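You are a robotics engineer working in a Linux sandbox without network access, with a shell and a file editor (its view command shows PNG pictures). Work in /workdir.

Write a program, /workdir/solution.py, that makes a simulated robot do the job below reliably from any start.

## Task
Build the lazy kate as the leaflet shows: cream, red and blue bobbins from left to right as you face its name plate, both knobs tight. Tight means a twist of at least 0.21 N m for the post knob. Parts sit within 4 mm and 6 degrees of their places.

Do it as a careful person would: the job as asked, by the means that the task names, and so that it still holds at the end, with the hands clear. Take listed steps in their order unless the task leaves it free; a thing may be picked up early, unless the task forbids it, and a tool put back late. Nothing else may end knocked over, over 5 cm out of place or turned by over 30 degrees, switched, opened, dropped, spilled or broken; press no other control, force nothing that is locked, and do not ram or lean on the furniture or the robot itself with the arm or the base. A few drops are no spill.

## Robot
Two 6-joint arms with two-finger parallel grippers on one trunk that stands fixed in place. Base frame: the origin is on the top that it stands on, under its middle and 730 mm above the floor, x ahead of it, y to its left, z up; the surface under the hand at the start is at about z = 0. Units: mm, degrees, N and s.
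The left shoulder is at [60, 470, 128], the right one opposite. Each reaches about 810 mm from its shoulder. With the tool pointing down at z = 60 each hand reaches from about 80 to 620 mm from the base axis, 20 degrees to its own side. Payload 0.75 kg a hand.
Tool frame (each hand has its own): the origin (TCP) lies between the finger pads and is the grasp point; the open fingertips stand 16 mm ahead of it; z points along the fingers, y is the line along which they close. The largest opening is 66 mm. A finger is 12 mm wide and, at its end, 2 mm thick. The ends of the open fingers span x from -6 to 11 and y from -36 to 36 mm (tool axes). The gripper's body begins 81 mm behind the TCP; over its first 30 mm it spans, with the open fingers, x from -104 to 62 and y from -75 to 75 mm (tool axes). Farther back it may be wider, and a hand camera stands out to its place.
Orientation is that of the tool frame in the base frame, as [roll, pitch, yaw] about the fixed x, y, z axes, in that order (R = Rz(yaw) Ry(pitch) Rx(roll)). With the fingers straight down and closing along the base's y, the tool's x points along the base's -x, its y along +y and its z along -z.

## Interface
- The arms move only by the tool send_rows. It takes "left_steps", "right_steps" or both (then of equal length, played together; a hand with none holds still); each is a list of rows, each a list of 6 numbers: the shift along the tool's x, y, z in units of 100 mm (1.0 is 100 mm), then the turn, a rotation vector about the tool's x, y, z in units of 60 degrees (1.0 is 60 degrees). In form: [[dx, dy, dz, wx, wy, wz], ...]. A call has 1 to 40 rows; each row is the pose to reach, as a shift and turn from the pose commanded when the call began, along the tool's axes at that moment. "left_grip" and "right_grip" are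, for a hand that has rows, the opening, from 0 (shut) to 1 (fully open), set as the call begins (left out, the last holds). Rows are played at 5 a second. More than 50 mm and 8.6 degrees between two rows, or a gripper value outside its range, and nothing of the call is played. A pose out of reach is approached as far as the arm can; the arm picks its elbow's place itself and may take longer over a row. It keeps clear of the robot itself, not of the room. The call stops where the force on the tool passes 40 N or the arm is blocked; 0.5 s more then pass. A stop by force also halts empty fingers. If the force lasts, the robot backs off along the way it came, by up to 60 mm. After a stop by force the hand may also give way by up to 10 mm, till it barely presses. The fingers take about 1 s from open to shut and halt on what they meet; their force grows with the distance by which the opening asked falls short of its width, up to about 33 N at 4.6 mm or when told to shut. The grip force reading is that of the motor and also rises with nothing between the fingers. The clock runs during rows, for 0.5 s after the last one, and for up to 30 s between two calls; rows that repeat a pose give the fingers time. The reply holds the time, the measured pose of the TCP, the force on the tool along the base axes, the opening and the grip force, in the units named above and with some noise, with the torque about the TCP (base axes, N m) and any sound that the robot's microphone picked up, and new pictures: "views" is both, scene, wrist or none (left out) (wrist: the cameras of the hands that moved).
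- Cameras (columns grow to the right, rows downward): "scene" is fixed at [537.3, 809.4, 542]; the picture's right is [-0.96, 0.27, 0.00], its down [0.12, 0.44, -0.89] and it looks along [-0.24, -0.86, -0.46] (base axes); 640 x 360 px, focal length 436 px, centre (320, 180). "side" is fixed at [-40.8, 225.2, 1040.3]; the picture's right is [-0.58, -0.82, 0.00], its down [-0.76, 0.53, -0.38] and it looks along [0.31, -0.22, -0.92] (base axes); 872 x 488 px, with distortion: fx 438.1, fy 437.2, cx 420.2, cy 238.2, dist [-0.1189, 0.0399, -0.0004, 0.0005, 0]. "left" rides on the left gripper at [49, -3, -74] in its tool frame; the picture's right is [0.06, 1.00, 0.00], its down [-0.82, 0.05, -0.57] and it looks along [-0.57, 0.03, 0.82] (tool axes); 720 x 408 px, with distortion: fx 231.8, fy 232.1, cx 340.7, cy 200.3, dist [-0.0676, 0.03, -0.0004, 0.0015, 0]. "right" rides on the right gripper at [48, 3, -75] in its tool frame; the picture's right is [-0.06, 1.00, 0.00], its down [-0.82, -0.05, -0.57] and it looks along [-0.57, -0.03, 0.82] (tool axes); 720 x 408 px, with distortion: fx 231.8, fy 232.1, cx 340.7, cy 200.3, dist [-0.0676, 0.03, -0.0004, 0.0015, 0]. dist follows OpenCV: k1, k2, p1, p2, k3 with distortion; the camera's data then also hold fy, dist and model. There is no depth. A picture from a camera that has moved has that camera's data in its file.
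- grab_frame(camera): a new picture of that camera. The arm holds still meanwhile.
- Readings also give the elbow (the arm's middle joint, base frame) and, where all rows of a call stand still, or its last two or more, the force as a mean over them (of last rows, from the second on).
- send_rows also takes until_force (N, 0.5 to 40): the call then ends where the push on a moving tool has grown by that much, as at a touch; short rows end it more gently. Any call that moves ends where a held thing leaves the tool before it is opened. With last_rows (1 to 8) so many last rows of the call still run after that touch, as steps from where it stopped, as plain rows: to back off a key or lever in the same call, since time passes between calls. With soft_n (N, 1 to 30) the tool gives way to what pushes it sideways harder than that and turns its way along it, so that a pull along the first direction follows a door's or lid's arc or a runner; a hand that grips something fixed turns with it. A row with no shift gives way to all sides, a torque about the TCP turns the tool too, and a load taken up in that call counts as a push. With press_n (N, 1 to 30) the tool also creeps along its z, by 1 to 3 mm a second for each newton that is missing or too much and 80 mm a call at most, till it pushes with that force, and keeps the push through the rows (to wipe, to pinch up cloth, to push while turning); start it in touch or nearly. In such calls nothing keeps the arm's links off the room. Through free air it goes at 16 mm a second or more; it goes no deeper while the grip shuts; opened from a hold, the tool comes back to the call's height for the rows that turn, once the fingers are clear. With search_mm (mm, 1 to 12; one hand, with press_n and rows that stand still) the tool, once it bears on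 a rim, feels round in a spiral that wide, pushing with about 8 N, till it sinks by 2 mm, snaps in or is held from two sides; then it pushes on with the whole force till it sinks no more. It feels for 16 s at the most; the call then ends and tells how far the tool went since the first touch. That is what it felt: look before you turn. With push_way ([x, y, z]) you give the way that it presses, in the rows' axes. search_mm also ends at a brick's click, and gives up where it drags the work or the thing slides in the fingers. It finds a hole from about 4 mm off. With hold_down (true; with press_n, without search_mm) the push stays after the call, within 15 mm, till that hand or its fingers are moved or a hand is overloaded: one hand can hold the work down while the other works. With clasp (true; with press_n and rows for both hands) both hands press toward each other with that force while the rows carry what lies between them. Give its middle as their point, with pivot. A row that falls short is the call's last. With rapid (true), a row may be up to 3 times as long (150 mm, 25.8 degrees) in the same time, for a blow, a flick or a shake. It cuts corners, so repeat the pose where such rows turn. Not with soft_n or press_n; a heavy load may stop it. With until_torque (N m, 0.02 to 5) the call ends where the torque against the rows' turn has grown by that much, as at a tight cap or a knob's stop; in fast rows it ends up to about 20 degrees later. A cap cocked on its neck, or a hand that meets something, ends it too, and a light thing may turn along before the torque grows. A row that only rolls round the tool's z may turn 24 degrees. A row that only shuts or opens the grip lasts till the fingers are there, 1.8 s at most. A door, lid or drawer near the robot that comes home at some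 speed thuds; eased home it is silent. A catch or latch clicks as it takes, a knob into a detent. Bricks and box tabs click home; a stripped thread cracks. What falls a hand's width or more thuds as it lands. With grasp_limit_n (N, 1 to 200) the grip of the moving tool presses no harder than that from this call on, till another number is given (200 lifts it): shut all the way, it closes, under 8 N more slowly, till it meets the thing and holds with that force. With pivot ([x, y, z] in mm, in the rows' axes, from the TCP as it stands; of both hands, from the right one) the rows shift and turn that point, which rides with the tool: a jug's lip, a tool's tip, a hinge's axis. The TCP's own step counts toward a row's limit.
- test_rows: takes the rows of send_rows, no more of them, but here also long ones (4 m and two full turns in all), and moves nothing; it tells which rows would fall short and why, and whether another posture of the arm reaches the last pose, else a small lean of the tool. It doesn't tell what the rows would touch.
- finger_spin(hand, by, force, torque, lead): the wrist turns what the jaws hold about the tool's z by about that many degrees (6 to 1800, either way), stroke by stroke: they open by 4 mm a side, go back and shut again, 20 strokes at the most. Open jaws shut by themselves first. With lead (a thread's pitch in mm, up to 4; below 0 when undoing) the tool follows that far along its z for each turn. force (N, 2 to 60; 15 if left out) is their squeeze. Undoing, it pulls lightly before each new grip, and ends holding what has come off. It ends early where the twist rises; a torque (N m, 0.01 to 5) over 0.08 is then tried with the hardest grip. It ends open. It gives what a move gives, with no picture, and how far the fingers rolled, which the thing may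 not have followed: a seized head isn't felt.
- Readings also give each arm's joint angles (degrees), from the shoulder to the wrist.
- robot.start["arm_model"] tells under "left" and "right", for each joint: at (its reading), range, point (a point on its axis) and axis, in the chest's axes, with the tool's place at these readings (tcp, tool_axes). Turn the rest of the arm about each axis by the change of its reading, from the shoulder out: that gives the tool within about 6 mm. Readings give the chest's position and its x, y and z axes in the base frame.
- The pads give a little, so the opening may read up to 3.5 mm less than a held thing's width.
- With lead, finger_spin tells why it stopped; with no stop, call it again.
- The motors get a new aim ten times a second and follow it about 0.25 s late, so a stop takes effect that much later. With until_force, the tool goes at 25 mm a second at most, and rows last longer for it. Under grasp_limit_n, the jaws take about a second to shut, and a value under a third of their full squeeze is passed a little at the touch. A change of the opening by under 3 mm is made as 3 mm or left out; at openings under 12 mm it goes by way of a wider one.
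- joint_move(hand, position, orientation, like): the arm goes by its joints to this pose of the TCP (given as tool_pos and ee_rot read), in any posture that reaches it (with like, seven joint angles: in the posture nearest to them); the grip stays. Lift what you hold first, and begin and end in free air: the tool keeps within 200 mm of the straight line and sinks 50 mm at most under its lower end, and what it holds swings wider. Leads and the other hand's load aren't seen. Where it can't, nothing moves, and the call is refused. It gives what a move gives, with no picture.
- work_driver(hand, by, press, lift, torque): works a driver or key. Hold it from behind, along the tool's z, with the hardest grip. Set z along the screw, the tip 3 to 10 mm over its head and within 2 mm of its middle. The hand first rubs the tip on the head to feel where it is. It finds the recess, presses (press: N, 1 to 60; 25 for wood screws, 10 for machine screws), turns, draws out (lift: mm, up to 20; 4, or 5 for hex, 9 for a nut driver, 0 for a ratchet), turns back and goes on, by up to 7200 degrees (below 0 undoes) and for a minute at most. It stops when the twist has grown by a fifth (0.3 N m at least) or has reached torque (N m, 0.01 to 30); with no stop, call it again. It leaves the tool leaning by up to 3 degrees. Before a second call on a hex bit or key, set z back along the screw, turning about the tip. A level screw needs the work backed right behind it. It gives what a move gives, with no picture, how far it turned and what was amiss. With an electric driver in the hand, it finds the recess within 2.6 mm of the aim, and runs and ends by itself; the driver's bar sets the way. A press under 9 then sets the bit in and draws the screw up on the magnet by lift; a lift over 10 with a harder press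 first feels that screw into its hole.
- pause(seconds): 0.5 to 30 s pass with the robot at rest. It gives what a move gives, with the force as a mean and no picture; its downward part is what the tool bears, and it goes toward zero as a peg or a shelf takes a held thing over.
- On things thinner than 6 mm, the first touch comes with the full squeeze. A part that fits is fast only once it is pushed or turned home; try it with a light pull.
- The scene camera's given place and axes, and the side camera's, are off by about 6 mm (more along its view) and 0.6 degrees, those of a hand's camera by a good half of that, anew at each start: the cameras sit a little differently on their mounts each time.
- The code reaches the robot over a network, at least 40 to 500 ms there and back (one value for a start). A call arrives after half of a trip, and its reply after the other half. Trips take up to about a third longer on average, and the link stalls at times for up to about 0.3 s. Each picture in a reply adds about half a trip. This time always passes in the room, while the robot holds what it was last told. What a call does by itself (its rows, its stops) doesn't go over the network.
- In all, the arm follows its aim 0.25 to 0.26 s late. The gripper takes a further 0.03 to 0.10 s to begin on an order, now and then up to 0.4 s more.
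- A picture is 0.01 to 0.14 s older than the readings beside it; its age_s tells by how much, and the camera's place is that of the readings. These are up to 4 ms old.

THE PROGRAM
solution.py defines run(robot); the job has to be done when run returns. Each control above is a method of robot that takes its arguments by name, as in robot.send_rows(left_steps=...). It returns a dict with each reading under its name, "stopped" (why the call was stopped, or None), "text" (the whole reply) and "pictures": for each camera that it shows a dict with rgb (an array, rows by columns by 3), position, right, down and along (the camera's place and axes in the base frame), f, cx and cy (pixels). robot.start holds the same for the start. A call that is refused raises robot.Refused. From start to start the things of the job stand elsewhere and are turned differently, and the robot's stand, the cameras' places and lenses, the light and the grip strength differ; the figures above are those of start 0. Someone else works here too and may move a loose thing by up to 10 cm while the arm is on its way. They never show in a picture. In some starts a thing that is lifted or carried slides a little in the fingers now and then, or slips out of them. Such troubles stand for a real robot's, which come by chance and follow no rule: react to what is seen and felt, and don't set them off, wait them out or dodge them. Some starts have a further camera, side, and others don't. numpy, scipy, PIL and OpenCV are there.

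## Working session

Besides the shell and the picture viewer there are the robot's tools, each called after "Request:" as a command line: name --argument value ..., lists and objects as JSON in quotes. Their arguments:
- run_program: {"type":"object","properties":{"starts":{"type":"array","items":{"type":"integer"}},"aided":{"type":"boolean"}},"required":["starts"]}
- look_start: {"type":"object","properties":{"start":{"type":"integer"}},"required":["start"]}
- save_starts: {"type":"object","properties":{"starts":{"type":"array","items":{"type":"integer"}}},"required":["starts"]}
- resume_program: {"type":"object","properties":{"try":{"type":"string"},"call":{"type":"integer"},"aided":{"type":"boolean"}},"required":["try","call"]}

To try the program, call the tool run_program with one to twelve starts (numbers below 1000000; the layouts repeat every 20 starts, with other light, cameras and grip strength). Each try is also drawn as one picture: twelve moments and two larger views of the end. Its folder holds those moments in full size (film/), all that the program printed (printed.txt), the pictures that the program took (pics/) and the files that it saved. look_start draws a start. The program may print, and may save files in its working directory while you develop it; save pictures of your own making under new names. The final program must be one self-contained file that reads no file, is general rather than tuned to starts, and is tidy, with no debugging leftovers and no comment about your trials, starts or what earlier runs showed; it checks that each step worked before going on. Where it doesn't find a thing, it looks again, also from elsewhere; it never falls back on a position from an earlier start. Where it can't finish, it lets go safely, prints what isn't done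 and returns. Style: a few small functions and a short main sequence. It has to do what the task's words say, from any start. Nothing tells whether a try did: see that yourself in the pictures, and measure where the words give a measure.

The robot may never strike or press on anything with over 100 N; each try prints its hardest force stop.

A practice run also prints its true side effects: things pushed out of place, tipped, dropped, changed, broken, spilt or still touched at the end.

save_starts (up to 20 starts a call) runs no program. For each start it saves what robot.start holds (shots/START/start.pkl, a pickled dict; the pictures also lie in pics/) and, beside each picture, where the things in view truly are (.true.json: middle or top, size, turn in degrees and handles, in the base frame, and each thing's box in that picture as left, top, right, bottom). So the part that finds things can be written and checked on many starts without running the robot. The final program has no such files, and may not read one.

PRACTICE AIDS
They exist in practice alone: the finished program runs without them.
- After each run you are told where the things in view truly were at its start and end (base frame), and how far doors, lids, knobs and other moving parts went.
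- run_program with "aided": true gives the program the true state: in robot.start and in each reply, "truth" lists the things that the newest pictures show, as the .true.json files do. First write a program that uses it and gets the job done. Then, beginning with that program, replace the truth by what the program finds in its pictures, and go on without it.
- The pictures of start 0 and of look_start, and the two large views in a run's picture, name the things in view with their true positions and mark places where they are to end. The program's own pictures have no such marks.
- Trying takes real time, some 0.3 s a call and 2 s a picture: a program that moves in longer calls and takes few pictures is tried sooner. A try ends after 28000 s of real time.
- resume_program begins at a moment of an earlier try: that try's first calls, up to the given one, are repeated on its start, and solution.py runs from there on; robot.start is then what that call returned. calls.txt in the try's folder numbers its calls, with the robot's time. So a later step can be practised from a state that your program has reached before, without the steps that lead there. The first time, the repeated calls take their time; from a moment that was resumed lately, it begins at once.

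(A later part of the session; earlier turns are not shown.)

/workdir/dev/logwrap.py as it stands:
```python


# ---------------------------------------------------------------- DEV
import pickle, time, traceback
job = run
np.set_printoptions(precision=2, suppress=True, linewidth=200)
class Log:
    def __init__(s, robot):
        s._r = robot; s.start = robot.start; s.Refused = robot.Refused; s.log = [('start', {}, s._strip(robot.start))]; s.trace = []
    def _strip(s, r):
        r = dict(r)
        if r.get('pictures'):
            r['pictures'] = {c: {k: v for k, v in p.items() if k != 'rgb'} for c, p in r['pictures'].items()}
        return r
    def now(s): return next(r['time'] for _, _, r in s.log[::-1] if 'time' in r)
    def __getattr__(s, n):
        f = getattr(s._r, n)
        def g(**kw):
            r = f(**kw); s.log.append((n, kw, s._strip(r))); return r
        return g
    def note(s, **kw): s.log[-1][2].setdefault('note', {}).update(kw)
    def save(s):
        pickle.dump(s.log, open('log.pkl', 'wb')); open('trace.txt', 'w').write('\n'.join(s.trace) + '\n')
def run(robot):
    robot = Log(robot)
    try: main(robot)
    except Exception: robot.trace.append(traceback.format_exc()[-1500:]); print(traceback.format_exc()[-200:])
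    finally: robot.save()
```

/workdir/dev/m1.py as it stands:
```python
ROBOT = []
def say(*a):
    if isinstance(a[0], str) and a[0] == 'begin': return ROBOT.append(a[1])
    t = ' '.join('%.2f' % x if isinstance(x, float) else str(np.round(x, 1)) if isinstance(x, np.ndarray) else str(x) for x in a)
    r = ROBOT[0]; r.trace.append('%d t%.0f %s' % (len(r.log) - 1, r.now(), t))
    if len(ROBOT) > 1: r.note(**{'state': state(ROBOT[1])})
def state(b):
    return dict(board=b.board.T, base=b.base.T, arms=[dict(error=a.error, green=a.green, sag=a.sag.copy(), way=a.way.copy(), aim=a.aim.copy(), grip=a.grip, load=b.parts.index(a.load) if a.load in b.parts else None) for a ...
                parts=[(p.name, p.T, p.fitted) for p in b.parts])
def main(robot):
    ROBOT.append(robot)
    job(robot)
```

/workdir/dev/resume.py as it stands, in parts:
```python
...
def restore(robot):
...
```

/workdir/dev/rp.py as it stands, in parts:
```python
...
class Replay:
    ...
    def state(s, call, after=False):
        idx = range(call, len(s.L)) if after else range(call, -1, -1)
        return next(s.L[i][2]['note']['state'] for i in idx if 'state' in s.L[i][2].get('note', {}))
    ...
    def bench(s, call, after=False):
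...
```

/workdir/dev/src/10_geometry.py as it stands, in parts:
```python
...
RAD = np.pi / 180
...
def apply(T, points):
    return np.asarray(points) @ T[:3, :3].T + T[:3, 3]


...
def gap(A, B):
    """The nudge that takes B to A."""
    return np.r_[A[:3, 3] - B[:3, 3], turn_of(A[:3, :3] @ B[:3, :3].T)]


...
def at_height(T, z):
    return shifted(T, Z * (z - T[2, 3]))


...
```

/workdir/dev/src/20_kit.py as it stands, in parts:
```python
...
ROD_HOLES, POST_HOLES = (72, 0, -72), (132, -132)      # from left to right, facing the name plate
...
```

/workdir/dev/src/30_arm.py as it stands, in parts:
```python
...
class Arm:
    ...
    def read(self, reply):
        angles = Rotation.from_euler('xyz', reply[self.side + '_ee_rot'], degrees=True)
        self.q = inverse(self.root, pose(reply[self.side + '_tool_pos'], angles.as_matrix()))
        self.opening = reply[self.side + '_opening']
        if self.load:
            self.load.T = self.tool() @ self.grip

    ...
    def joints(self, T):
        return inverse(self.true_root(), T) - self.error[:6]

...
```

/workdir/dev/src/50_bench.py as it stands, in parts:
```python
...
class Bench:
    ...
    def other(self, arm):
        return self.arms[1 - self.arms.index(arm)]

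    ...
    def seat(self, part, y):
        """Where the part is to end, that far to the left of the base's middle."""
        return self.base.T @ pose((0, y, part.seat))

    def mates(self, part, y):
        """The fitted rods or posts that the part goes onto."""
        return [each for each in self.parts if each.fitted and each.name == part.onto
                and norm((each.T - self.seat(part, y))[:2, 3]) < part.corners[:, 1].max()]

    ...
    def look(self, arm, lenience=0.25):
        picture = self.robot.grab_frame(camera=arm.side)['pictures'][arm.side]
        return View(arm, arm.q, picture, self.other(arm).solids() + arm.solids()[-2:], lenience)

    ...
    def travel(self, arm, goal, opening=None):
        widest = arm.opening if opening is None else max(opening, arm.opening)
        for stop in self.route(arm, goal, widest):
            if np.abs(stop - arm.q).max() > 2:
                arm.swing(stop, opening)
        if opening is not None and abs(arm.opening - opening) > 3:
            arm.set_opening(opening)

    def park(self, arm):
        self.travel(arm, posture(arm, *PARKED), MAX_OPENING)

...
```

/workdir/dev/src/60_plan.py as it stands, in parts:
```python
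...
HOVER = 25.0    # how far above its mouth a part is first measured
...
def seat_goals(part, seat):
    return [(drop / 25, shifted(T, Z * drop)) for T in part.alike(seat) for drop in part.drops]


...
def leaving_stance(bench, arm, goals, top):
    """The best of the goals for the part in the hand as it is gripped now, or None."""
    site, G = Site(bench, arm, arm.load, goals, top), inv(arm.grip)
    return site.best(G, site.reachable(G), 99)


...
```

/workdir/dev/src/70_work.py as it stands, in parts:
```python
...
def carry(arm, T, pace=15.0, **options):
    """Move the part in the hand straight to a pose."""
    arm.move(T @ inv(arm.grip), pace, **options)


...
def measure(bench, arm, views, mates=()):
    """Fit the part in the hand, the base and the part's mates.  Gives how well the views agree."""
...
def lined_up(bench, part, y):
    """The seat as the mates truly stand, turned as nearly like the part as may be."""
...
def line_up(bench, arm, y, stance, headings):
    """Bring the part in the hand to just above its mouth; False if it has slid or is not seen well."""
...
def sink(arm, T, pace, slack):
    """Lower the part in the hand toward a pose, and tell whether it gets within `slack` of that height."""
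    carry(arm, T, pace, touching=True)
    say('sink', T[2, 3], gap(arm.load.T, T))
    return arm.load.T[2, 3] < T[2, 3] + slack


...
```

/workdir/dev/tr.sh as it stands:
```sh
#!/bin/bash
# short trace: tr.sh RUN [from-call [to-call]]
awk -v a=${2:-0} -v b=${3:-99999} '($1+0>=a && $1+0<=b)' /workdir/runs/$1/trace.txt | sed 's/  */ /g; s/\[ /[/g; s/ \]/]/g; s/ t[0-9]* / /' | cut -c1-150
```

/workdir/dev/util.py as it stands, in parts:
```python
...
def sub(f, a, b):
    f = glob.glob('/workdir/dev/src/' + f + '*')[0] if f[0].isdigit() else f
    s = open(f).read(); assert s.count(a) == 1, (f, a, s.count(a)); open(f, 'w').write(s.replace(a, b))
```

```bash
cd /workdir/dev; export OMP_NUM_THREADS=1; cp -r src /tmp/src_bench; (nohup python3 bench.py 020 016 > /tmp/bench1.txt 2>&1 &); for r in 020_start105 020_start117 020_start104 016_start55 016_start58; do echo == $r; a=$(grep -n "PLAN rail pick_up" /workdir/runs/$r/trace.txt | tail -n +2 | head -1 | cut -d: -f1); tail -n +$a /workdir/runs/$r/trace.txt | head -24 | sed 's/  */ /g; s/\[ /[/g; s/ \]/]/g; s/ t[0-9]* / /' | cut -c1-130; done
```

```text
== 020_start105
433 PLAN rail pick_up left 0.49 [433.1 68.5 22.1] [308.2 67.7 159.5]
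435 confirm rail 0.97 197 [-0.1 -0.2 -0.1 -0.1 0.2 -0.1]
440 grip [0.1 0.8 -2.7] [0.1 0.8 -2.7] 25.60
447 watch [151.8 -20. 229.] 118.00
448 measure 0.85 1 [-0.7 0.9 -2.3 0.4 -0.8 0.1] base [0.2 0. -0.] 0.99
454 measure 0.85 1 [0.8 -0.3 2.9 -0.4 -0.5 0.] base [0.4 0. 0.1] 0.96
459 measure 0.88 1 [0. -0.2 0. -0. -0.3 0.] base [-0.1 -0. -0.] 0.94
460 sink 177.50 [1.5 -1.9 8.6 -1. -0.7 -0.]
466 watch [408.9 -109.8 292.] 208.45
467 measure 0.89 1 [0.5 -1.1 0.8 0.4 -0.1 -0.] base [-0.5 0.1 0.] 0.88
472 measure 0.87 1 [-1. 0.6 -0.5 0.2 0.3 -0.2] base [-0.1 0.2 -0.] 0.92
475 measure 0.85 1 [0.1 -0.1 -0.7 0. -0.6 -0.] base [-0. 0. 0.] 0.93
476 sink 177.50 [1. -1. 2.9 -0.4 -0.3 0.]
477 sink 168.50 [1.8 -1.8 5. -0.6 -0.4 0.2]
478 sink 156.50 [2.7 -3.4 16.6 -2.2 -1.4 0.3]
479 sink 156.50 [0.1 -3. 16.6 -2. -1.1 0.1]
480 sink 156.50 [5.7 -2.8 16.5 -2.4 -1.3 0.3]
481 sink 156.50 [2.7 -4.3 16.1 -2.2 -1.2 0.3]
482 sink 156.50 [4.2 -1.2 16.7 -2. -0.9 0.4]
490 watch [149.5 -18.9 229.3] 117.80
491 measure 0.90 1 [0.4 -0.2 1.6 -5.7 1.7 0.] base [0.2 0. 0.] 0.96
496 measure 0.87 1 [-0.1 1. -0.6 0.2 0.9 -0.] base [0.2 0. -0.] 0.94
503 watch [156.4 -71.5 295.2] 133.12
504 measure 0.77 1 [-0.3 -1.1 -0.2 -0.1 0.4 0.1] base [-0.1 0.2 0.] 0.96
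== 020_start117
425 PLAN rail pick_up left 0.60 [329.3 381.3 16.] [300.5 21. 159.5]
427 confirm rail 0.98 176 [0.5 -1.4 -0.9 -0.3 0.4 0.]
430 grip [0.6 1.5 -0.7] [0.6 1.5 -0.7] 25.20
436 watch [109.7 -79.4 300.9] 117.83
437 measure 0.88 1 [-0.1 -0.3 -0.8 0.5 -2.4 0.] base [0. 0.2 -0.1] 0.98
443 measure 0.85 1 [0.3 0.3 1.9 0. 2.6 -0.1] base [-0. -0. -0.] 0.95
449 measure 0.80 1 [-0.4 -0. 0.2 0. -0.5 -0.2] base [0.2 0.3 0.] 0.94
454 measure 0.83 1 [0.5 -0.1 -0.1 -0. 0.5 0.2] base [0. -0.1 -0.] 0.91
455 sink 177.50 [1.2 -0.1 0.6 -0.2 0.3 0.6]
456 sink 168.50 [1.9 -0.1 5.4 -0.6 -0.1 0.6]
457 sink 168.50 [-0.7 -0.6 5.4 -0.6 0.2 0.5]
458 sink 168.50 [4.2 -0.3 5.6 -0.5 -0.1 0.4]
459 sink 168.50 [0.1 -1.7 5.6 -0.4 -0.2 0.1]
460 sink 168.50 [2.3 0.5 5.7 -0.7 -0.2 0.5]
461 sink 156.50 [2.1 -3.4 17.4 -2.2 -0.5 0.6]
462 sink 156.50 [-0.5 -3.3 17.4 -2.2 -0.4 0.5]
463 sink 156.50 [5.3 -3. 17.3 -2.2 -0.5 0.6]
464 sink 156.50 [2.3 -4.4 16.9 -2.3 -0.5 0.6]
465 sink 156.50 [3.3 -1.8 17.5 -2.2 -0.5 0.8]
472 watch [430. -112.3 231.5] 222.82
473 measure 0.83 1 [-0.2 -0. 0.7 -6.4 0. -0.] base [-0.3 -0. 0.1] 0.88
480 watch [109.8 -80.2 300.6] 117.70
481 measure 0.89 1 [-0.1 -0.1 -1.1 -0. 0.7 -0.1] base [0.2 -0.3 -0.] 0.90
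487 measure 0.84 1 [0.3 0.7 0.1 0.1 -0.3 0.2] base [-0. 0. -0.] 0.93
== 020_start104
425 PLAN rail pick_up left 4.14 [497.8 244.1 16.2] [310.5 16.5 159.5]
427 confirm rail 0.89 162 [1. -0.2 -0.5 -0.1 -1.8 -0.1]
432 grip [0.2 -0.1 -1.9] [0.2 -0.1 -1.9] 25.80
438 watch [149.8 -70. 236.7] 118.43
439 measure 0.85 1 [0.2 -1. 1.4 0.3 1.9 0.1] base [-0.2 0. -0.1] 0.76
443 measure 0.87 1 [-0.1 0.9 -1. 0.1 0.2 -0.1] base [0.3 0.1 0.1] 0.99
444 sink 177.50 [1.4 -2.3 8.8 -1.1 -0.7 0.3]
450 watch [438.8 -113.3 236.8] 222.96
451 measure 0.82 1 [0.4 0.2 5.4 0.3 -1.6 -0.] base [0.1 -0.1 0.] 0.99
457 measure 0.87 1 [-0.8 -0.8 -5.4 0.7 0.2 0.] base [-0.3 -0.3 0.] 0.99
462 measure 0.87 1 [-0.1 -0.5 0.5 -0.1 0. 0.] base [-0.2 -0.2 0.] 0.99
463 sink 177.50 [0.5 -0.2 2.1 -0.3 -0.3 0.]
464 sink 168.50 [1.1 0.6 5.6 -0.5 -0.6 0.1]
465 sink 168.50 [-0.7 -1.4 5.8 -0.7 -0.6 -0.4]
466 sink 168.50 [2.3 0.4 5.2 -0.7 -0.3 0.1]
467 sink 168.50 [-0.5 -2.9 5.1 -1.2 -0.4 0.1]
468 sink 168.50 [0.7 1.5 5. -0.6 -0.4 0.]
469 sink 156.50 [1.4 -4.5 16.6 -2.4 -1.1 0.2]
470 sink 156.50 [-1.3 -4.2 16.6 -2.3 -0.7 0.1]
471 sink 156.50 [3.5 -3.6 16.6 -2.3 -1.1 0.7]
472 sink 156.50 [1.8 -5.6 16.4 -2.5 -1.1 0.4]
473 sink 156.50 [1.3 -1.9 16.5 -2.3 -1.1 0.3]
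480 watch [148.5 -69.6 238.9] 117.53
481 measure 0.85 10 [1.2 1.2 0.6 7.5 0.2 -0.7] base [0.2 0.2 0.] 0.99
== 016_start55
405 PLAN rail pick_up right 0.38 [429.5 -34.5 22.3] [307.1 21.1 159.5]
407 confirm rail 0.97 176 [0. 0.1 -0.2 0. 0.1 0.]
412 grip [0.1 1.2 -4.4 -0.4 0.2 0.1] 25.80
419 watch [134.3 63.6 235.9] 257.09
420 measure 0.90 1 [1.3 0.6 0.2 -0. -1.3 -0.] base [-0.6 0. 0.1] 0.99
426 measure 0.90 1 [0.1 -1.6 0. -0. -0.1 0.2] base [0.4 0. -0.1] 0.95
432 measure 0.87 1 [0.1 0.3 -0.3 -0. 0.1 -0.1] base [0.1 0. 0.1] 0.80
433 sink 177.50 [0.1 1. 8.4 0.9 -0.5 -0.2]
438 watch [465. 183. 238.5] 136.80
439 measure 0.93 1 [-0.1 0.6 0.2 -0.8 0. 0.1] base [-0.5 0.1 0.1] 0.89
443 measure 0.89 1 [-0.4 -1.1 -0.2 -0. 0.1 0.1] base [-0.2 -0.5 -0.1] 0.90
449 measure 0.89 1 [-0. 0. 0.2 -0. -0.1 0.] base [-0. -0.4 -0.1] 0.89
450 sink 177.50 [-0.1 -0.3 1.2 -0.3 0. 0.2]
451 sink 168.50 [-0.6 0.7 4.7 0.5 -0. 0.1]
452 sink 156.50 [-0.1 4.2 16.3 1.9 -0.5 0.2]
453 sink 156.50 [-2.7 4.4 16.2 2. -0.6 0.3]
454 sink 156.50 [2.6 1.2 2.4 0.6 -0.3 0.3]
458 seated 0.87 [-0.7 1.5 -0.4 -0.1 -0.3 -0.1] [array([-0.5, 132.6]), array([-1.6, -134.6])]
460 PLAN knob pick_up left 0.24 [222.6 377.3 17.5] [306.3 152.4 175.5]
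462 confirm knob 0.72 64 [0.1 0.2 -0.2 0.8 1. 0.1]
465 grip [-0.3 -0.1 -1. -0. 0.1 0.] 25.30
470 watch [247.2 -34.9 293.4] 118.36
471 measure 0.82 1 [0.7 -0.3 0.5 -1. -0.5 0.1] base [0.1 0.8 0.] 0.99
477 measure 0.82 1 [0.1 0.3 -0.6 -0.8 -0.3 0.1] base [0.1 -0.1 0.] 0.99
== 016_start58
504 PLAN rail pick_up right 0.53 [425.5 19.2 22.] [301. 17.9 159.5]
506 confirm rail 0.97 176 [0. -0.4 -0.3 0.1 0.2 0.]
509 grip [-0.2 1.4 3.3 0.5 -0.3 0.3] 25.50
515 watch [114.4 117.8 299.1] -118.54
516 measure 0.92 1 [-0.4 -0. 2. 0.2 -0.9 0.4] base [0.1 0.1 0.] 0.97
522 measure 0.84 1 [0.5 0.6 -1. 0.4 -0.7 -0.] base [-0.1 0. 0.] 0.81
527 measure 0.85 1 [-0.2 -0. -0.5 -0. 1. -0.] base [0.2 0.1 -0.] 0.75
528 sink 177.50 [0.7 0.6 -0.1 0. 0.2 0.2]
529 sink 168.50 [0.9 0.5 4.4 0.7 -0.3 0.1]
530 sink 156.50 [1.2 4.2 16. 2.3 -0.9 0.2]
531 sink 156.50 [-1.3 4. 16. 2.1 -0.6 0.2]
532 sink 156.50 [3.7 4.1 15.8 2. -0.7 -0.2]
533 sink 156.50 [1.1 2.1 15.6 2. -0.8 -0.]
534 sink 156.50 [0.7 6.2 15.7 2.3 -0.9 0.1]
541 watch [427.3 147.2 225.7] 135.88
542 measure 0.90 10 [-0.4 1.4 -0. -7.2 0.3 0.1] base [-0.5 -0.3 0.] 0.94
547 watch [148. 97.8 347.1] -117.70
548 measure 0.91 1 [0.5 -1.3 1. 0. 1. -0.] base [0.2 0.3 -0.] 0.95
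554 measure 0.84 1 [0.2 0.4 -0.5 0. -0.1 0.] base [0.1 0.1 -0.] 0.97
555 sink 177.50 [0.5 -0.3 0.8 -0.1 -0.4 0.2]
556 sink 168.50 [0.1 -0.4 0.1 -0.2 -0.3 0.3]
557 sink 156.50 [-0.1 0.9 2.5 0.3 -0.4 0.2]
561 seated 0.78 [0.1 0. -0.4 0. 0.4 0.2] [array([-0.5, 132.4]), array([0.6, -131.6])]
563 PLAN knob pick_up left 0.41 [192.3 -87.7 16.6] [300.4 150.3 175.5]
```

```bash
cd /workdir/dev; export OMP_NUM_THREADS=1; cat > t45.py <<'EOF'
from rp import *
import os
for d in sorted(glob.glob('/workdir/runs/020*')+glob.glob('/workdir/runs/016*')+glob.glob('/workdir/runs/012*')):
    run=os.path.basename(d); lines=open(d+'/trace.txt').read().split('\n'); R=None
    for i,l in enumerate(lines):
        if 'sink 177.50' in l and 'measure' in lines[i-1]:
            R=R or Replay(run); call=int(lines[i-1].split()[0]); st=R.state(call)
            rail=next(T for n,T,f in st['parts'] if n=='rail'); 
            out=[]
            for n,T,f in sorted(st['parts'],key=lambda p:-p[1][1,3]):
                if n in('post','rod') and f:
                    top=apply(T,Z*77); ys=np.array([132,72,0,-72,-132]); holes=apply(rail,np.c_[0*ys,ys,0*ys]); h=holes[np.argmin(norm(holes[:,:2]-top[:2],axis=1))]
                    out.append('%s(%.1f,%.1f)'%(n[0],*(top-h)[:2]))
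            res=[]
            for m in lines[i:i+14]:
                if 'sink' not in m: break
                w=m.replace('[',' ').replace(']',' ').split(); res.append(float(w[3])+float(w[6]))
            print(run[:3]+run[9:],call,' '.join(out),'roll %.1f'%(np.arcsin(rail[2,1]*np.sign(rail[1,1]))/RAD),'->',np.round([res[0],res[-1]]).astype(int),len(res))
EOF
python3 t45.py
```

```text
01244 469 p(0.5,1.2) r(-0.6,-0.9) r(-0.7,-2.6) r(1.0,-1.0) p(0.4,-0.1) roll -0.1 -> [182 159] 4
01248 424 p(0.1,2.1) r(-1.8,-1.5) r(-2.1,0.1) r(0.1,1.4) p(0.5,-1.3) roll 0.1 -> [179 161] 10
01250 427 p(-0.8,-0.8) r(-4.0,-5.7) r(-1.0,1.2) r(2.1,-0.6) p(0.4,-0.1) roll -0.0 -> [186 186] 1
01250 442 p(-0.8,0.5) r(-5.1,-5.7) r(-1.4,1.2) r(2.2,-0.5) p(0.6,-0.3) roll -0.2 -> [178 160] 3
01252 484 p(0.6,1.3) r(-1.0,-0.7) r(0.1,0.8) r(1.1,1.5) p(0.8,-1.2) roll -0.0 -> [179 160] 3
01254 466 p(-0.5,1.3) r(-1.0,-2.7) r(1.3,2.4) r(-3.2,-1.1) p(-0.7,-1.7) roll 0.1 -> [186 186] 1
01254 480 p(0.2,-0.2) r(2.4,-2.9) r(4.8,2.1) r(0.5,-1.3) p(0.1,-1.0) roll -0.0 -> [178 160] 3
01257 482 p(-0.8,0.8) r(-0.1,-0.2) r(3.1,7.0) r(-1.3,1.2) p(0.2,0.2) roll -0.2 -> [181 160] 3
01260 426 p(0.0,1.5) r(-2.7,0.3) r(-2.4,-0.2) r(-2.1,0.2) p(-0.3,-0.4) roll -0.1 -> [178 173] 7
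01260 452 p(-1.0,1.1) r(-3.0,0.7) r(-1.6,0.3) r(-0.2,0.7) p(0.1,-1.7) roll 0.0 -> [180 173] 7
01260 486 p(0.7,2.2) r(-3.0,0.1) r(-2.5,-0.3) r(-2.0,0.1) p(1.0,-2.2) roll -0.2 -> [180 159] 6
01261 490 p(0.4,0.3) r(-0.8,-1.1) r(0.0,-1.2) r(-1.0,-0.3) p(0.1,-0.2) roll -0.1 -> [176 159] 3
01267 443 p(0.7,2.3) r(-0.4,-4.4) r(-2.0,-0.9) r(-1.7,-1.6) p(-0.7,-1.6) roll 0.2 -> [176 160] 3
01269 471 p(0.2,1.6) r(0.8,-1.1) r(-0.5,1.5) r(-1.2,1.4) p(0.7,-0.4) roll -0.2 -> [180 159] 3
01273 518 p(0.3,0.3) r(0.2,0.3) r(1.6,0.7) r(-0.6,0.6) p(0.0,-0.4) roll -0.1 -> [178 160] 3
01651 420 p(-0.1,0.9) r(0.4,1.0) r(-6.0,-3.8) r(-2.1,0.0) p(-0.9,-0.3) roll -0.2 -> [180 160] 3
01655 432 p(-1.3,1.6) r(-3.6,0.3) r(-3.3,-0.4) r(-2.4,1.1) p(0.3,-2.4) roll 0.0 -> [186 186] 1
01655 449 p(-0.2,1.2) r(0.4,1.1) r(0.4,0.3) r(1.1,1.9) p(-0.3,-1.6) roll -0.0 -> [179 159] 5
01658 527 p(-0.1,0.3) r(0.1,-0.7) r(-0.7,-0.4) r(-0.2,-0.1) p(0.7,-0.9) roll 0.3 -> [177 172] 7
01658 554 p(-0.4,0.5) r(-0.1,-1.1) r(-1.1,-0.7) r(-0.8,-0.5) p(-0.5,0.0) roll 0.2 -> [178 159] 3
01659 483 p(-0.3,1.6) r(-1.7,-2.0) r(-1.9,-0.5) r(-2.5,-0.8) p(0.5,-0.7) roll -0.2 -> [178 160] 3
01664 443 p(-0.9,0.9) r(-0.5,-2.3) r(-0.7,-0.2) r(-0.9,-1.4) p(-0.3,-1.3) roll -0.1 -> [186 186] 1
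01664 462 p(0.3,0.9) r(2.3,-3.8) r(1.0,-1.6) r(-0.2,-2.9) p(1.4,0.0) roll -0.4 -> [186 186] 1
01664 481 p(0.9,2.2) r(0.5,-2.3) r(0.0,-0.1) r(-0.4,-1.4) p(0.5,-1.0) roll 0.1 -> [179 159] 3
01677 516 p(-0.1,0.4) r(-0.3,-0.3) r(1.6,-0.8) r(-0.7,-0.4) p(-0.4,-0.4) roll -0.1 -> [179 160] 3
01681 460 p(-0.2,1.0) r(-1.5,-1.7) r(-1.5,-2.1) r(1.1,-2.9) p(0.1,-1.3) roll 0.2 -> [174 159] 3
01687 479 p(-0.2,1.1) r(-0.3,-2.6) r(0.3,-0.9) r(0.3,-0.6) p(0.5,-1.9) roll -0.1 -> [175 159] 3
01689 425 p(0.1,-0.1) r(-1.1,-3.1) r(1.4,-2.5) r(-0.7,-0.8) p(0.4,-0.0) roll 0.2 -> [181 159] 4
01693 460 p(0.9,0.8) r(0.4,0.6) r(0.7,1.0) r(-1.1,0.6) p(-0.1,-0.3) roll 0.0 -> [178 160] 3
020100 408 p(1.0,1.0) r(-0.6,-2.3) r(-1.0,-0.6) r(-0.5,-0.4) p(0.9,-1.2) roll 0.2 -> [177 160] 3
020103 461 p(0.3,-0.3) r(0.8,-1.8) r(0.2,-2.0) r(-0.8,-0.9) p(-0.1,-1.0) roll 0.3 -> [179 160] 3
020104 443 p(-0.0,0.5) r(0.5,-4.0) r(0.1,-2.8) r(-2.6,-3.0) p(-0.5,-1.9) roll -0.3 -> [186 186] 1
020104 462 p(-0.2,1.4) r(1.9,-3.4) r(1.1,-2.3) r(-1.9,-2.4) p(0.1,-0.7) roll 0.2 -> [180 173] 11
020104 493 p(-0.4,1.8) r(2.7,-3.1) r(1.2,-2.0) r(-2.6,-2.2) p(-0.7,-0.7) roll 0.0 -> [178 160] 3
020105 459 p(1.1,0.4) r(0.0,-1.8) r(1.8,-2.5) r(-1.5,-1.3) p(0.4,-0.7) roll 0.2 -> [186 186] 1
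020105 475 p(-0.5,-0.2) r(-0.7,-0.8) r(1.5,-1.5) r(-1.3,-0.3) p(1.3,-0.0) roll 0.1 -> [180 173] 7
020105 514 p(0.4,-1.2) r(-3.1,0.6) r(0.1,-0.1) r(-1.9,1.1) p(0.2,0.9) roll -0.0 -> [180 158] 3
020106 473 p(-0.7,1.6) r(-0.3,-0.3) r(-1.4,-0.1) r(-1.6,0.5) p(0.7,-1.5) roll 0.1 -> [183 183] 1
020106 489 p(-1.1,1.2) r(0.3,0.1) r(-1.3,0.3) r(-1.9,0.9) p(-0.2,-1.1) roll -0.1 -> [182 182] 1
020106 521 p(-0.7,0.1) r(1.4,-1.0) r(-0.0,-0.8) r(-0.5,-0.2) p(-0.8,-2.1) roll 0.0 -> [175 159] 3
020108 455 p(0.6,1.3) r(0.5,-0.9) r(-0.0,-0.1) r(0.3,-0.7) p(0.7,-0.3) roll -0.3 -> [179 159] 3
020114 478 p(0.3,0.5) r(-0.7,-2.9) r(-0.9,-1.8) r(-0.9,-0.4) p(1.4,-1.0) roll 0.2 -> [178 160] 3
020117 454 p(-0.1,0.2) r(0.7,-0.8) r(-1.7,0.8) r(-2.2,1.0) p(-2.1,-0.1) roll 0.0 -> [178 174] 11
020117 487 p(1.2,-0.5) r(2.8,-0.6) r(-0.0,0.9) r(-1.0,1.1) p(-1.1,0.5) roll -0.1 -> [179 159] 3
020118 439 p(0.3,1.2) r(0.3,-4.4) r(0.5,-3.4) r(0.6,-2.1) p(-0.4,-0.9) roll 0.1 -> [174 159] 3
```

```bash
cd /workdir/dev; export OMP_NUM_THREADS=1; cat > ed7.py <<'EOF'
from util import sub
sub('70', """        if moves and norm(gap(part.T, before)[:3]) < 1.5 and norm(gap(hover, part.T)[:2]) < 0.6 + 0.2 * moves:
            break
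""", """        miss = gap(hover, part.T)
        off = norm(miss[:2]) + abs(miss[5]) * RAD * part.corners[:, 1].max() / 2
        if moves and norm(gap(part.T, before)[:3]) < 1.5 and off < 0.6 + 0.2 * moves:
            break
""")
sub('70', """def lower(bench, arm, y, stance):
    \"\"\"Slide the part home from just above its mouth and let go; False if it sticks.\"\"\"
    part, height = arm.load, stance.T[2, 3]
    goal = lined_up(bench, part, y)
    if not sink(arm, at_height(goal, part.entry - 9), 3, 4.5):
        return False
""", """def on_both_studs(bench, arm, goal):
    \"\"\"Ease the rail down a little, and look whether both ends have gone on: with one end off, it would jam further down.\"\"\"
    rail = arm.load
    any(sink(arm, at_height(goal, rail.entry - depth), 3, depth - 4) for depth in (5, 7.5, 10))
    measure(bench, arm, [bench.look(each) for each in bench.arms])
    say('ends', apply(rail.T, np.outer(POST_HOLES, Y))[:, 2])
    return apply(rail.T, np.outer(POST_HOLES, Y))[:, 2].max() < rail.entry - 2


def lower(bench, arm, y, stance):
    \"\"\"Slide the part home from just above its mouth and let go; False if it sticks.\"\"\"
    part, height = arm.load, stance.T[2, 3]
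    goal = lined_up(bench, part, y)
    if not (on_both_studs(bench, arm, goal) if part.name == 'rail' else sink(arm, at_height(goal, part.entry - 9), 3, 4.5)):
        return False
""")
EOF
python3 ed7.py
cat > x2.py <<'EOF'
def main(robot):
    b = restore(robot); arm = next(a for a in b.arms if a.load); rail = arm.load; headings = []
    for trial in range(8):
        goal = lined_up(b, rail, 0)
        offs = [(apply(m.T, Z*77) - apply(rail.T, Y*132*np.sign((m.T[1,3]-rail.T[1,3])*rail.T[1,1])))[:2].round(1) for m in sorted(b.mates(rail, 0), key=lambda m: -m.T[1,3])]
        ok = on_both_studs(b, arm, goal)
        print(trial, ok, *offs, apply(rail.T, np.outer(POST_HOLES, Y))[:, 2].round(1))
        carry(arm, at_height(rail.T, rail.entry + HOVER), 7)
        b.park(b.other(arm))
        stance = leaving_stance(b, arm, seat_goals(rail, b.seat(rail, 0)), rail.entry + HOVER)
        b.travel(arm, arm.joints(at_height(stance.T, rail.entry + HOVER) @ inv(arm.grip)))
        if not line_up(b, arm, 0, stance, headings): print('no line up')
EOF
python3 resume.py 020_start105 475 x2.py; grep -n "^47[3-7]" /workdir/runs/020_start105/calls.txt | cut -c1-100
```

```text
resume at 475
473:473 984.8 s send_rows
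474:474 985.2 s grab_frame
475:475 985.7 s grab_frame
476:476 989.1 s send_rows
477:477 991.4 s send_rows
```

Request:
resume_program --try "020_start105" --call 475

```text
start 105: the program ran to its end; ended at 1234 s after 159 calls; force stops 0; side effects: kate rail is still touched; picture: runs/021_start105/film.png
truly, at the start (base frame, mm): steel rod middle [395.0, -155.0, 86.0], turned -90.0 degrees; brake whorl middle [180.0, -224.0, 14.0], turned 110.0 degrees; cream yarn bobbin middle [290.0, 365.0, 55.0], turned -90.0 degrees; steel rod middle [395.0, -215.0, 86.0], turned -90.0 degrees; brake whorl middle [191.0, -49.0, 14.0], turned -45.0 degrees; red yarn bobbin middle [366.0, 278.0, 55.0], turned -116.0 degrees; steel rod middle [395.0, -275.0, 86.0], turned -90.0 degrees; brake whorl middle [103.0, -129.0, 5.0], turned 144.0 degrees; blue yarn bobbin middle [391.0, 383.0, 55.0], turned 61.0 degrees; post middle [225.0, 300.0, 91.0], turned -90.0 degrees; post middle [225.0, -160.0, 91.0], turned -90.0 degrees; top rail middle [430.0, 70.0, 22.0], turned -90.0 degrees; post knob middle [262.0, 424.0, 18.0], turned 0.0 degrees; post knob middle [299.0, -236.0, 18.0], turned -19.0 degrees; lazy kate base middle [305.0, 70.0, 26.0], turned -90.0 degrees; lazy kate kit board middle [335.0, 70.0, 19.0], turned -90.0 degrees
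truly, at the end (base frame, mm): steel rod middle [305.0, -2.0, 93.0], turned -74.0 degrees; brake whorl middle [305.0, -2.0, 47.0], turned 168.0 degrees; cream yarn bobbin middle [306.0, 142.0, 98.0], turned -118.0 degrees; steel rod middle [306.0, 70.0, 93.0], turned -61.0 degrees; brake whorl middle [305.0, 70.0, 47.0], turned -49.0 degrees; red yarn bobbin middle [306.0, 70.0, 98.0], turned -161.0 degrees; steel rod middle [305.0, 142.0, 93.0], turned -62.0 degrees; brake whorl middle [305.0, 142.0, 47.0], turned 177.0 degrees; blue yarn bobbin middle [305.0, -1.0, 98.0], turned 2.0 degrees; post middle [305.0, 202.0, 100.0], turned -90.0 degrees; post middle [305.0, -62.0, 100.0], turned -89.0 degrees; top rail middle [305.0, 70.0, 189.0], turned -90.0 degrees; post knob middle [262.0, 424.0, 18.0], turned 0.0 degrees; post knob middle [299.0, -236.0, 18.0], turned -19.0 degrees; lazy kate base middle [305.0, 70.0, 26.0], turned -90.0 degrees; lazy kate kit board middle [335.0, 70.0, 19.0], turned -90.0 degrees
0 False [-0.5 -0.2] [ 1.3 -0. ] [186.1 176.4]
1 False [0.6 2. ] [ 0.2 -1.3] [186.8 176.6]
2 True [-0.9 -0.2] [-0.  -0.1] [180.5 180.7]
3 True [0.5 0.5] [0.6 0.5] [181.9 181.6]
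4 True [-0.1 -1.4] [-0.3  0.1] [181.6 181.9]
5 True [-0.   0.1] [-0.4  0.1] [180.5 181.1]
6 True [ 0.  -0.5] [-0.3  0.7] [182.5 182.2]
7 True [-0.1 -0.7] [-0.5 -0.2] [180.3 179.5]
```

```bash
cd /workdir/dev; cat /tmp/bench1.txt; ps aux | grep bench.py | head -3; grep -n "on_both_studs" src/*.py
```

```text
020100 37s re0.77/0.89 cr0.70/0.62 bl0.59/0.84 ra0.91/0.87 wh0.84/0.89 wh0.85/0.90 wh0.88/0.84(0.93) kn0.62/0.75 kn0.56/0.84(-1.00)
020102 19s re0.77/0.93 cr0.76/0.61 bl0.65/0.88 ra0.94/0.86 wh0.85/0.90 wh0.75/0.91 wh0.92/0.90 kn0.78/0.75 kn0.77/0.67
020103 31s re0.69/0.92 cr0.70/0.63 bl0.62/0.84 ra0.93/0.87 wh0.93/0.91 wh0.85/0.89 wh0.82/0.91(0.91) kn0.82/0.79 kn0.63/0.73(-0.99)
020104 34s re0.74/0.88 cr0.74/0.67 bl0.58/0.85 ra0.84/0.82 wh0.85/0.89 wh0.97/0.89 wh0.67/0.87(0.89) ERR6 kn0.67/0.74 kn0.53/0.72(0.01)
020105 28s re0.72/0.88 cr0.70/0.67 bl0.66/0.86 ra0.93/0.87 wh0.75/0.91 wh0.89/0.91 wh0.90/0.89 kn0.64/0.68 kn0.64/0.73
020106 38s re0.63/0.89 cr0.76/0.65 bl0.67/0.82 ra0.85/0.92(0.77) wh0.81/0.89 wh0.85/0.89 wh0.78/0.85(0.91) kn0.62/0.75 kn0.52/0.68
020108 31s re0.81/0.92 cr0.75/0.61 bl0.64/0.86 ra0.89/0.89(0.98) wh0.90/0.91 wh0.93/0.88 wh0.88/0.89 kn0.65/0.70 kn0.63/0.70
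020112 27s re0.69/0.92 cr0.63/0.60 bl0.65/0.80 ra0.89/0.84 wh0.83/0.89 wh0.85/0.86 wh0.82/0.85(0.89) kn0.68/0.77 kn0.42/0.63(0.84)
020114 35s re0.76/0.92 cr0.67/0.62 bl0.62/0.86 ra0.94/0.89 wh0.88/0.88 wh0.87/0.87 wh0.95/0.90 kn0.65/0.74(0.91) kn0.62/0.73
020116 37s re0.66/0.92 cr0.55/0.69 bl0.62/0.79 ra0.94/0.85 wh0.81/0.87 wh0.87/0.87 wh0.79/0.90(0.97) kn0.76/0.74 kn0.63/0.68
020117 27s re0.80/0.93 cr0.77/0.77 bl0.65/0.87 ra0.86/0.83 wh0.81/0.88 wh0.86/0.89 wh0.92/0.90 kn0.77/0.76 kn0.54/0.58
020118 36s re0.66/0.90 cr0.55/0.61 bl0.59/0.86 ra0.96/0.87 wh0.79/0.88 wh0.82/0.88(0.91) wh0.81/0.85(0.91) kn0.71/0.76 kn0.58/0.62
01643 22s re0.72/0.92 cr0.72/0.68 bl0.63/0.87 ra0.94/0.85 wh0.87/0.90 wh0.94/0.91 wh0.77/0.90(0.91) kn0.68/0.78 kn0.79/0.74
01651 23s re0.73/0.92 cr0.69/0.67 bl0.65/0.86 ra0.91/0.85 wh0.88/0.89 wh0.96/0.88 wh0.86/0.89(0.93) kn0.74/0.77 kn0.53/0.73
01655 23s re0.70/0.92 cr0.71/0.65 bl0.62/0.88 ra0.98/0.86 wh0.89/0.89 wh0.84/0.88 wh0.87/0.91(0.96) kn0.74/0.72 kn0.73/0.64
01658 45s re0.65/0.92 cr0.50/0.60 bl0.56/0.87 ra0.95/0.85 wh0.71/0.90 wh0.78/0.89(0.91) wh0.83/0.84(0.92) kn0.65/0.72 kn0.61/0.60
01659 35s re0.68/0.88 cr0.63/0.67 bl0.53/0.84 ra0.88/0.87 wh0.83/0.89 wh0.88/0.87 wh0.89/0.90 kn0.69/0.74 kn0.53/0.73
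01664 29s re0.69/0.92 cr0.75/0.64 bl0.63/0.87 ra0.79/0.82 wh0.90/0.90 wh0.94/0.90 wh0.80/0.89 kn0.66/0.77 kn0.57/0.73(0.02)
01677 34s re0.81/0.93 cr0.65/0.78 bl0.64/0.87 ra0.85/0.84 wh0.84/0.88 wh0.80/0.88 wh0.90/0.89 kn0.74/0.76 kn0.56/0.63(0.93)
01681 33s re0.60/0.89 cr0.71/0.69 bl0.67/0.89(-0.02) ERR7 ra0.86/0.84 wh0.87/0.89 ERR7 wh0.80/0.89 ERR5 wh0.88/0.88 kn0.60/0.67(-0.14) kn0.58/0.71
01686 29s re0.64/0.90 cr0.80/0.67 bl0.69/0.81 ra0.83/0.91(0.77) wh0.79/0.90 wh0.80/0.89 wh0.81/0.87(0.89) kn0.66/0.75 kn0.63/0.67
01687 28s re0.66/0.92 cr0.54/0.66 bl0.45/0.87 ra0.97/0.82 wh0.84/0.89 wh0.81/0.88 wh0.91/0.88(0.95) kn0.80/0.77 kn0.67/0.68
01689 17s re0.73/0.93 cr0.72/0.60 bl0.67/0.88 ra0.87/0.89(0.96) wh0.83/0.89 wh0.83/0.89 wh0.83/0.89(0.86) kn0.73/0.73 kn0.75/0.74
01693 31s re0.75/0.92 cr0.67/0.72 bl0.59/0.84 ra0.96/0.87 wh0.89/0.89 wh0.85/0.87 wh0.86/0.89 kn0.72/0.73 kn0.59/0.64(-1.00)
agent     7605  0.0  0.0   4324  2644 ?        S    14:41   0:00 grep bench.py
src/70_work.py:190:def on_both_studs(bench, arm, goal):
src/70_work.py:203:    if not (on_both_studs(bench, arm, goal) if part.name == 'rail' else sink(arm, at_height(goal, part.entry - 9), 3, 4.5)):
```

```bash
cd /workdir/dev; cat t41.py t40.py kn.py t38.py; ./tr.sh 020_start102 | tail -40
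```

```text
from rp import *
R=Replay('020_start102'); tr=[l.split() for l in open('/workdir/runs/020_start102/trace.txt')]
done=set(); ims=[]
for l in tr:
    if l[2]=='closer' and int(l[0]) not in done:
        c=int(l[0]); done.add(c); b=R.bench(c); part=b.parts[-1]; views=[R.view(b,k) for k in R.pics(0,c)[-2:]]
        at=part.T[:3,3]; s,T=best_pose(views,part,level(part),at,b.things(part)); part.T=T
        r,w=skin_match(views,part,b.things(part))
        print(c,l[4],at.round(),'-> %.2f'%s,T[:3,3].round(),'col %.2f'%(r[0]/w), 'sup %.2f %d'%support(views,part,b.things()))
        if s>0.3: ims+=[crop(v,draw(v,[part],2,b.things()),T[:3,3],460,300,2) for v in views]
if ims: sheet(ims,2)
from rp import *
import time
def case(run, name, lo, hi, keep, ims):
    R=Replay(run); b=R.bench(hi,True); views=[R.view(b,c) for c in R.pics(lo,hi)]
    b.parts=[p for p in b.parts if keep(p)]
    part=make_part(name); t0=time.time(); fits=list(itertools.islice(candidates(views,part,b.things()),3))
    print(run,name,len(views),'%.0fs'%(time.time()-t0),['%.2f %s %s'%(s,T[:3,3].round(),T[:3,2].round(2)) for s,T in fits[:3]])
    part.T=fits[0][1]; near=nearest_views(views,part.T[:3,3],b.things()); print(skin_match(near,part,b.things())[0]/skin_match(near,part,b.things())[1])
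    ims+=[crop(v,draw(v,[part],2,b.things()+[part]),part.T[:3,3],460,300,2) for v in (near*3)[:3]]
ims=[]
norod=lambda p: not(p.name=='rod' and abs(p.T[2,2])<0.5)
case('020_start102','rod',92,101,norod,ims); case('020_start102','rod',136,141,norod,ims); case('020_start102','rod',162,197,norod,ims)
for run,lo,hi in (('020_start105',522,557),('020_start117',495,531)):
    case(run,'post',lo,hi,lambda p: not(p.name=='post' and p.T[1,3]>100),ims)
sheet(ims,3)
from rp import *
cases=pickle.load(open('/tmp/kcases.pkl','rb')); RR={}
def load_case(case):
    run,c,kind,sh=case; R=RR.setdefault(run, None) or Replay(run); RR[run]=R; b=R.bench(c)
    calls=R.pics(0,c)[-(2 if kind in('hand','closer','seated') else 1):]
    views=[R.view(b,k) for k in calls]
    for a in b.arms: a.read(R.reading(c))
    knobs=[p for p in b.parts if p.name=='knob']
    if kind=='closer': knob=knobs[-1]
    elif kind in('hand','stage'): knob=next(a.load for a in b.arms if a.load)
    else: knob=min(knobs,key=lambda p:min(norm(p.T[:3,3]-v.eye) for v in views))
    return b,views,knob
from kn import *
def colshare(views,part,others):
    out=[]
    keep=part.skin, part.skin_colours
    r,s=skin_match(views,part,others); out.append(r[0]/s)
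    for m in (keep[1]=='black', (keep[1]=='brass')&(abs(keep[0][:,5])<0.5)):
        part.skin,part.skin_colours=keep[0][m],keep[1][m]; r,s=skin_match(views,part,others); out+=[r[0]/s, s]
    part.skin,part.skin_colours=keep
    return np.array(out)
sel=[c for c in cases if c[3]>0.4 and c[2] in ('closer','confirm','hand','stage')]
sel=[c for i,c in enumerate(sel) if c[2]=='closer' or i%5==0 or (c[0][-3:] in('118','t93') and i%2==0)]
for case in sorted(sel,key=lambda c:c[2]):
    b,views,knob=load_case(case); others=b.things(knob); T0=knob.T; out=[]
    flip=T0@pose(Z*(6 if case[2] in('hand','stage') else 0),UPSIDE_DOWN)
    for T in (T0,flip):
        for v in views: v.slack=np.zeros(6); v.update()
        s,T=try_pose(views,knob,T,others,(3,3,2,4,4,3),(7,5,3,2)); out.append((s,colshare(views,knob,others)))
    print(case[0][9:],case[1],case[2],'z%.1f'%T0[2,2],'slopes',[round(np.arcsin(abs((v.eye-T0[:3,3])@T0[:3,2])/norm(v.eye-T0[:3,3]))/RAD) for v in views],'d',[round(norm(v.eye-T0[:3,3])) for v in views],*['| %.2f %.2f col%.2f/%.0f'%(s,c[0],c[3],c[4]) for s,c in out])
284 closer rod 0.54 [501.9 76.3 5.6] -0.01
284 found rod 0.55 [501.9 76.3 5.6] 0.01
284 PLAN rod look_again None 0 [501.9 76.3 5.6] None
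297 closer rod 0.51 [509.5 315. 13.3] -0.01
297 found rod 0.61 [509.5 315. 13.3] 0.01
297 PLAN rod pick_up left 5.16 [509.5 315. 13.3] [308.7 -53.6 93.]
299 confirm rod 0.69 82 [0.6 -0.4 -1.5 0.6 -0.3 0.2]
305 grip [2.1 1.4 -2.2] [-1.1 0.4 -0.5] 0.00
305 TROUBLE the rod is not in the left hand
315 found rod 0.67 [506.5 -29.6 4.1] 0.01
315 PLAN rod look_again None 0 [506.5 -29.6 4.1] None
322 closer rod 0.00 [500.4 -183.1 13.] 0.00
322 closer rod 0.00 [504.4 41.1 13.] 0.00
328 closer rod 0.55 [503.4 126.3 4.7] -0.01
328 found rod 0.51 [503.4 126.3 4.7] 0.01
328 PLAN rod look_again None 0 [503.4 126.3 4.7] None
335 found rod 0.69 [509.7 383.6 13.1] 0.01
335 PLAN rod pick_up left 6.09 [509.7 383.6 13.1] [308.7 -53.6 93.]
338 confirm rod 0.27 103 [-0.2 -0. 0.2 -1.7 0. -1.]
338 TROUBLE the rod is not where it was
347 found rod 0.73 [507.2 46.9 3.9] 0.00
347 PLAN rod look_again None 0 [507.2 46.9 3.9] None
360 closer rod 0.57 [501.4 -58.1 4.2] -0.00
360 found rod 0.57 [501.4 -58.1 4.2] 0.00
360 PLAN rod look_again None 0 [501.4 -58.1 4.2] None
367 closer rod 0.00 [504.8 68.9 13.] 0.00
373 closer rod 0.52 [502.3 86.7 5.5] -0.01
373 found rod 0.53 [502.3 86.7 5.5] 0.01
373 PLAN rod look_again None 0 [502.3 86.7 5.5] None
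386 closer rod 0.50 [509.6 325.3 13.1] -0.02
386 found rod 0.58 [509.6 325.3 13.1] 0.02
386 PLAN rod pick_up left 5.16 [509.6 325.3 13.1] [308.7 -53.6 93.]
389 confirm rod 0.64 104 [0.5 -0.5 -1.5 0.8 -0.4 0.3]
394 grip [-1.2 -0.4 -3.3] [-0.1 1.3 -0.] 0.00
394 TROUBLE the rod is not in the left hand
405 found rod 0.83 [507.6 142.6 4.1] 0.04
405 PLAN rod look_again None 0 [507.6 142.6 4.1] None
420 closer rod 0.45 [504.5 391.8 4.9] 0.01
420 found rod 0.62 [504.5 391.8 4.9] 0.01
420 LOST the rod could not be fitted
```

```bash
cd /workdir/dev; export OMP_NUM_THREADS=1; python3 t41.py
```

```text
43 bobbin [230. 397.  18.] -> 0.00 [230. 397.  18.] col 0.83 sup 0.49 30
147 0.28 [ 503. -140.   13.] -> 0.00 [ 503. -140.   13.] col 0.00 sup 0.00 0
152 0.57 [180. 313.   5.] -> 0.00 [180. 313.  13.] col 0.26 sup 0.07 226
161 0.00 [179. 113.  13.] -> 0.24 [177. 120.  19.] col 0.33 sup 0.47 99
217 0.60 [ 502. -193.    2.] -> 0.00 [ 502. -193.   13.] col 0.65 sup 0.10 245
238 0.58 [501. -59.   4.] -> 0.00 [501. -59.  13.] col 0.64 sup 0.08 276
245 0.00 [505.  92.  13.] -> 0.51 [507.  86.  12.] col 0.52 sup 0.51 158
251 0.74 [504. -10.   1.] -> 0.30 [505. -20.  13.] col 0.69 sup 0.31 273
271 0.60 [502. -62.   3.] -> 0.00 [502. -62.  13.] col 0.70 sup 0.07 278
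284 0.54 [502.  76.   6.] -> 0.00 [502.  76.  13.] col 0.61 sup 0.03 283
297 0.51 [510. 315.  13.] -> 0.35 [509. 311.  14.] col 0.78 sup 0.36 280
322 0.00 [504.  41.  13.] -> 0.43 [505.   1.  13.] col 0.58 sup 0.43 197
328 0.55 [503. 126.   5.] -> 0.00 [503. 126.  13.] col 0.68 sup 0.07 295
360 0.57 [501. -58.   4.] -> 0.00 [501. -58.  13.] col 0.70 sup 0.08 274
367 0.00 [505.  69.  13.] -> 0.50 [507.  32.  10.] col 0.61 sup 0.49 168
373 0.52 [502.  87.   5.] -> 0.00 [502.  87.  13.] col 0.65 sup 0.04 278
386 0.50 [510. 325.  13.] -> 0.35 [509. 318.  13.] col 0.70 sup 0.36 277
420 0.45 [504. 392.   5.] -> 0.00 [504. 392.  13.] col 0.35 sup 0.21 253
```

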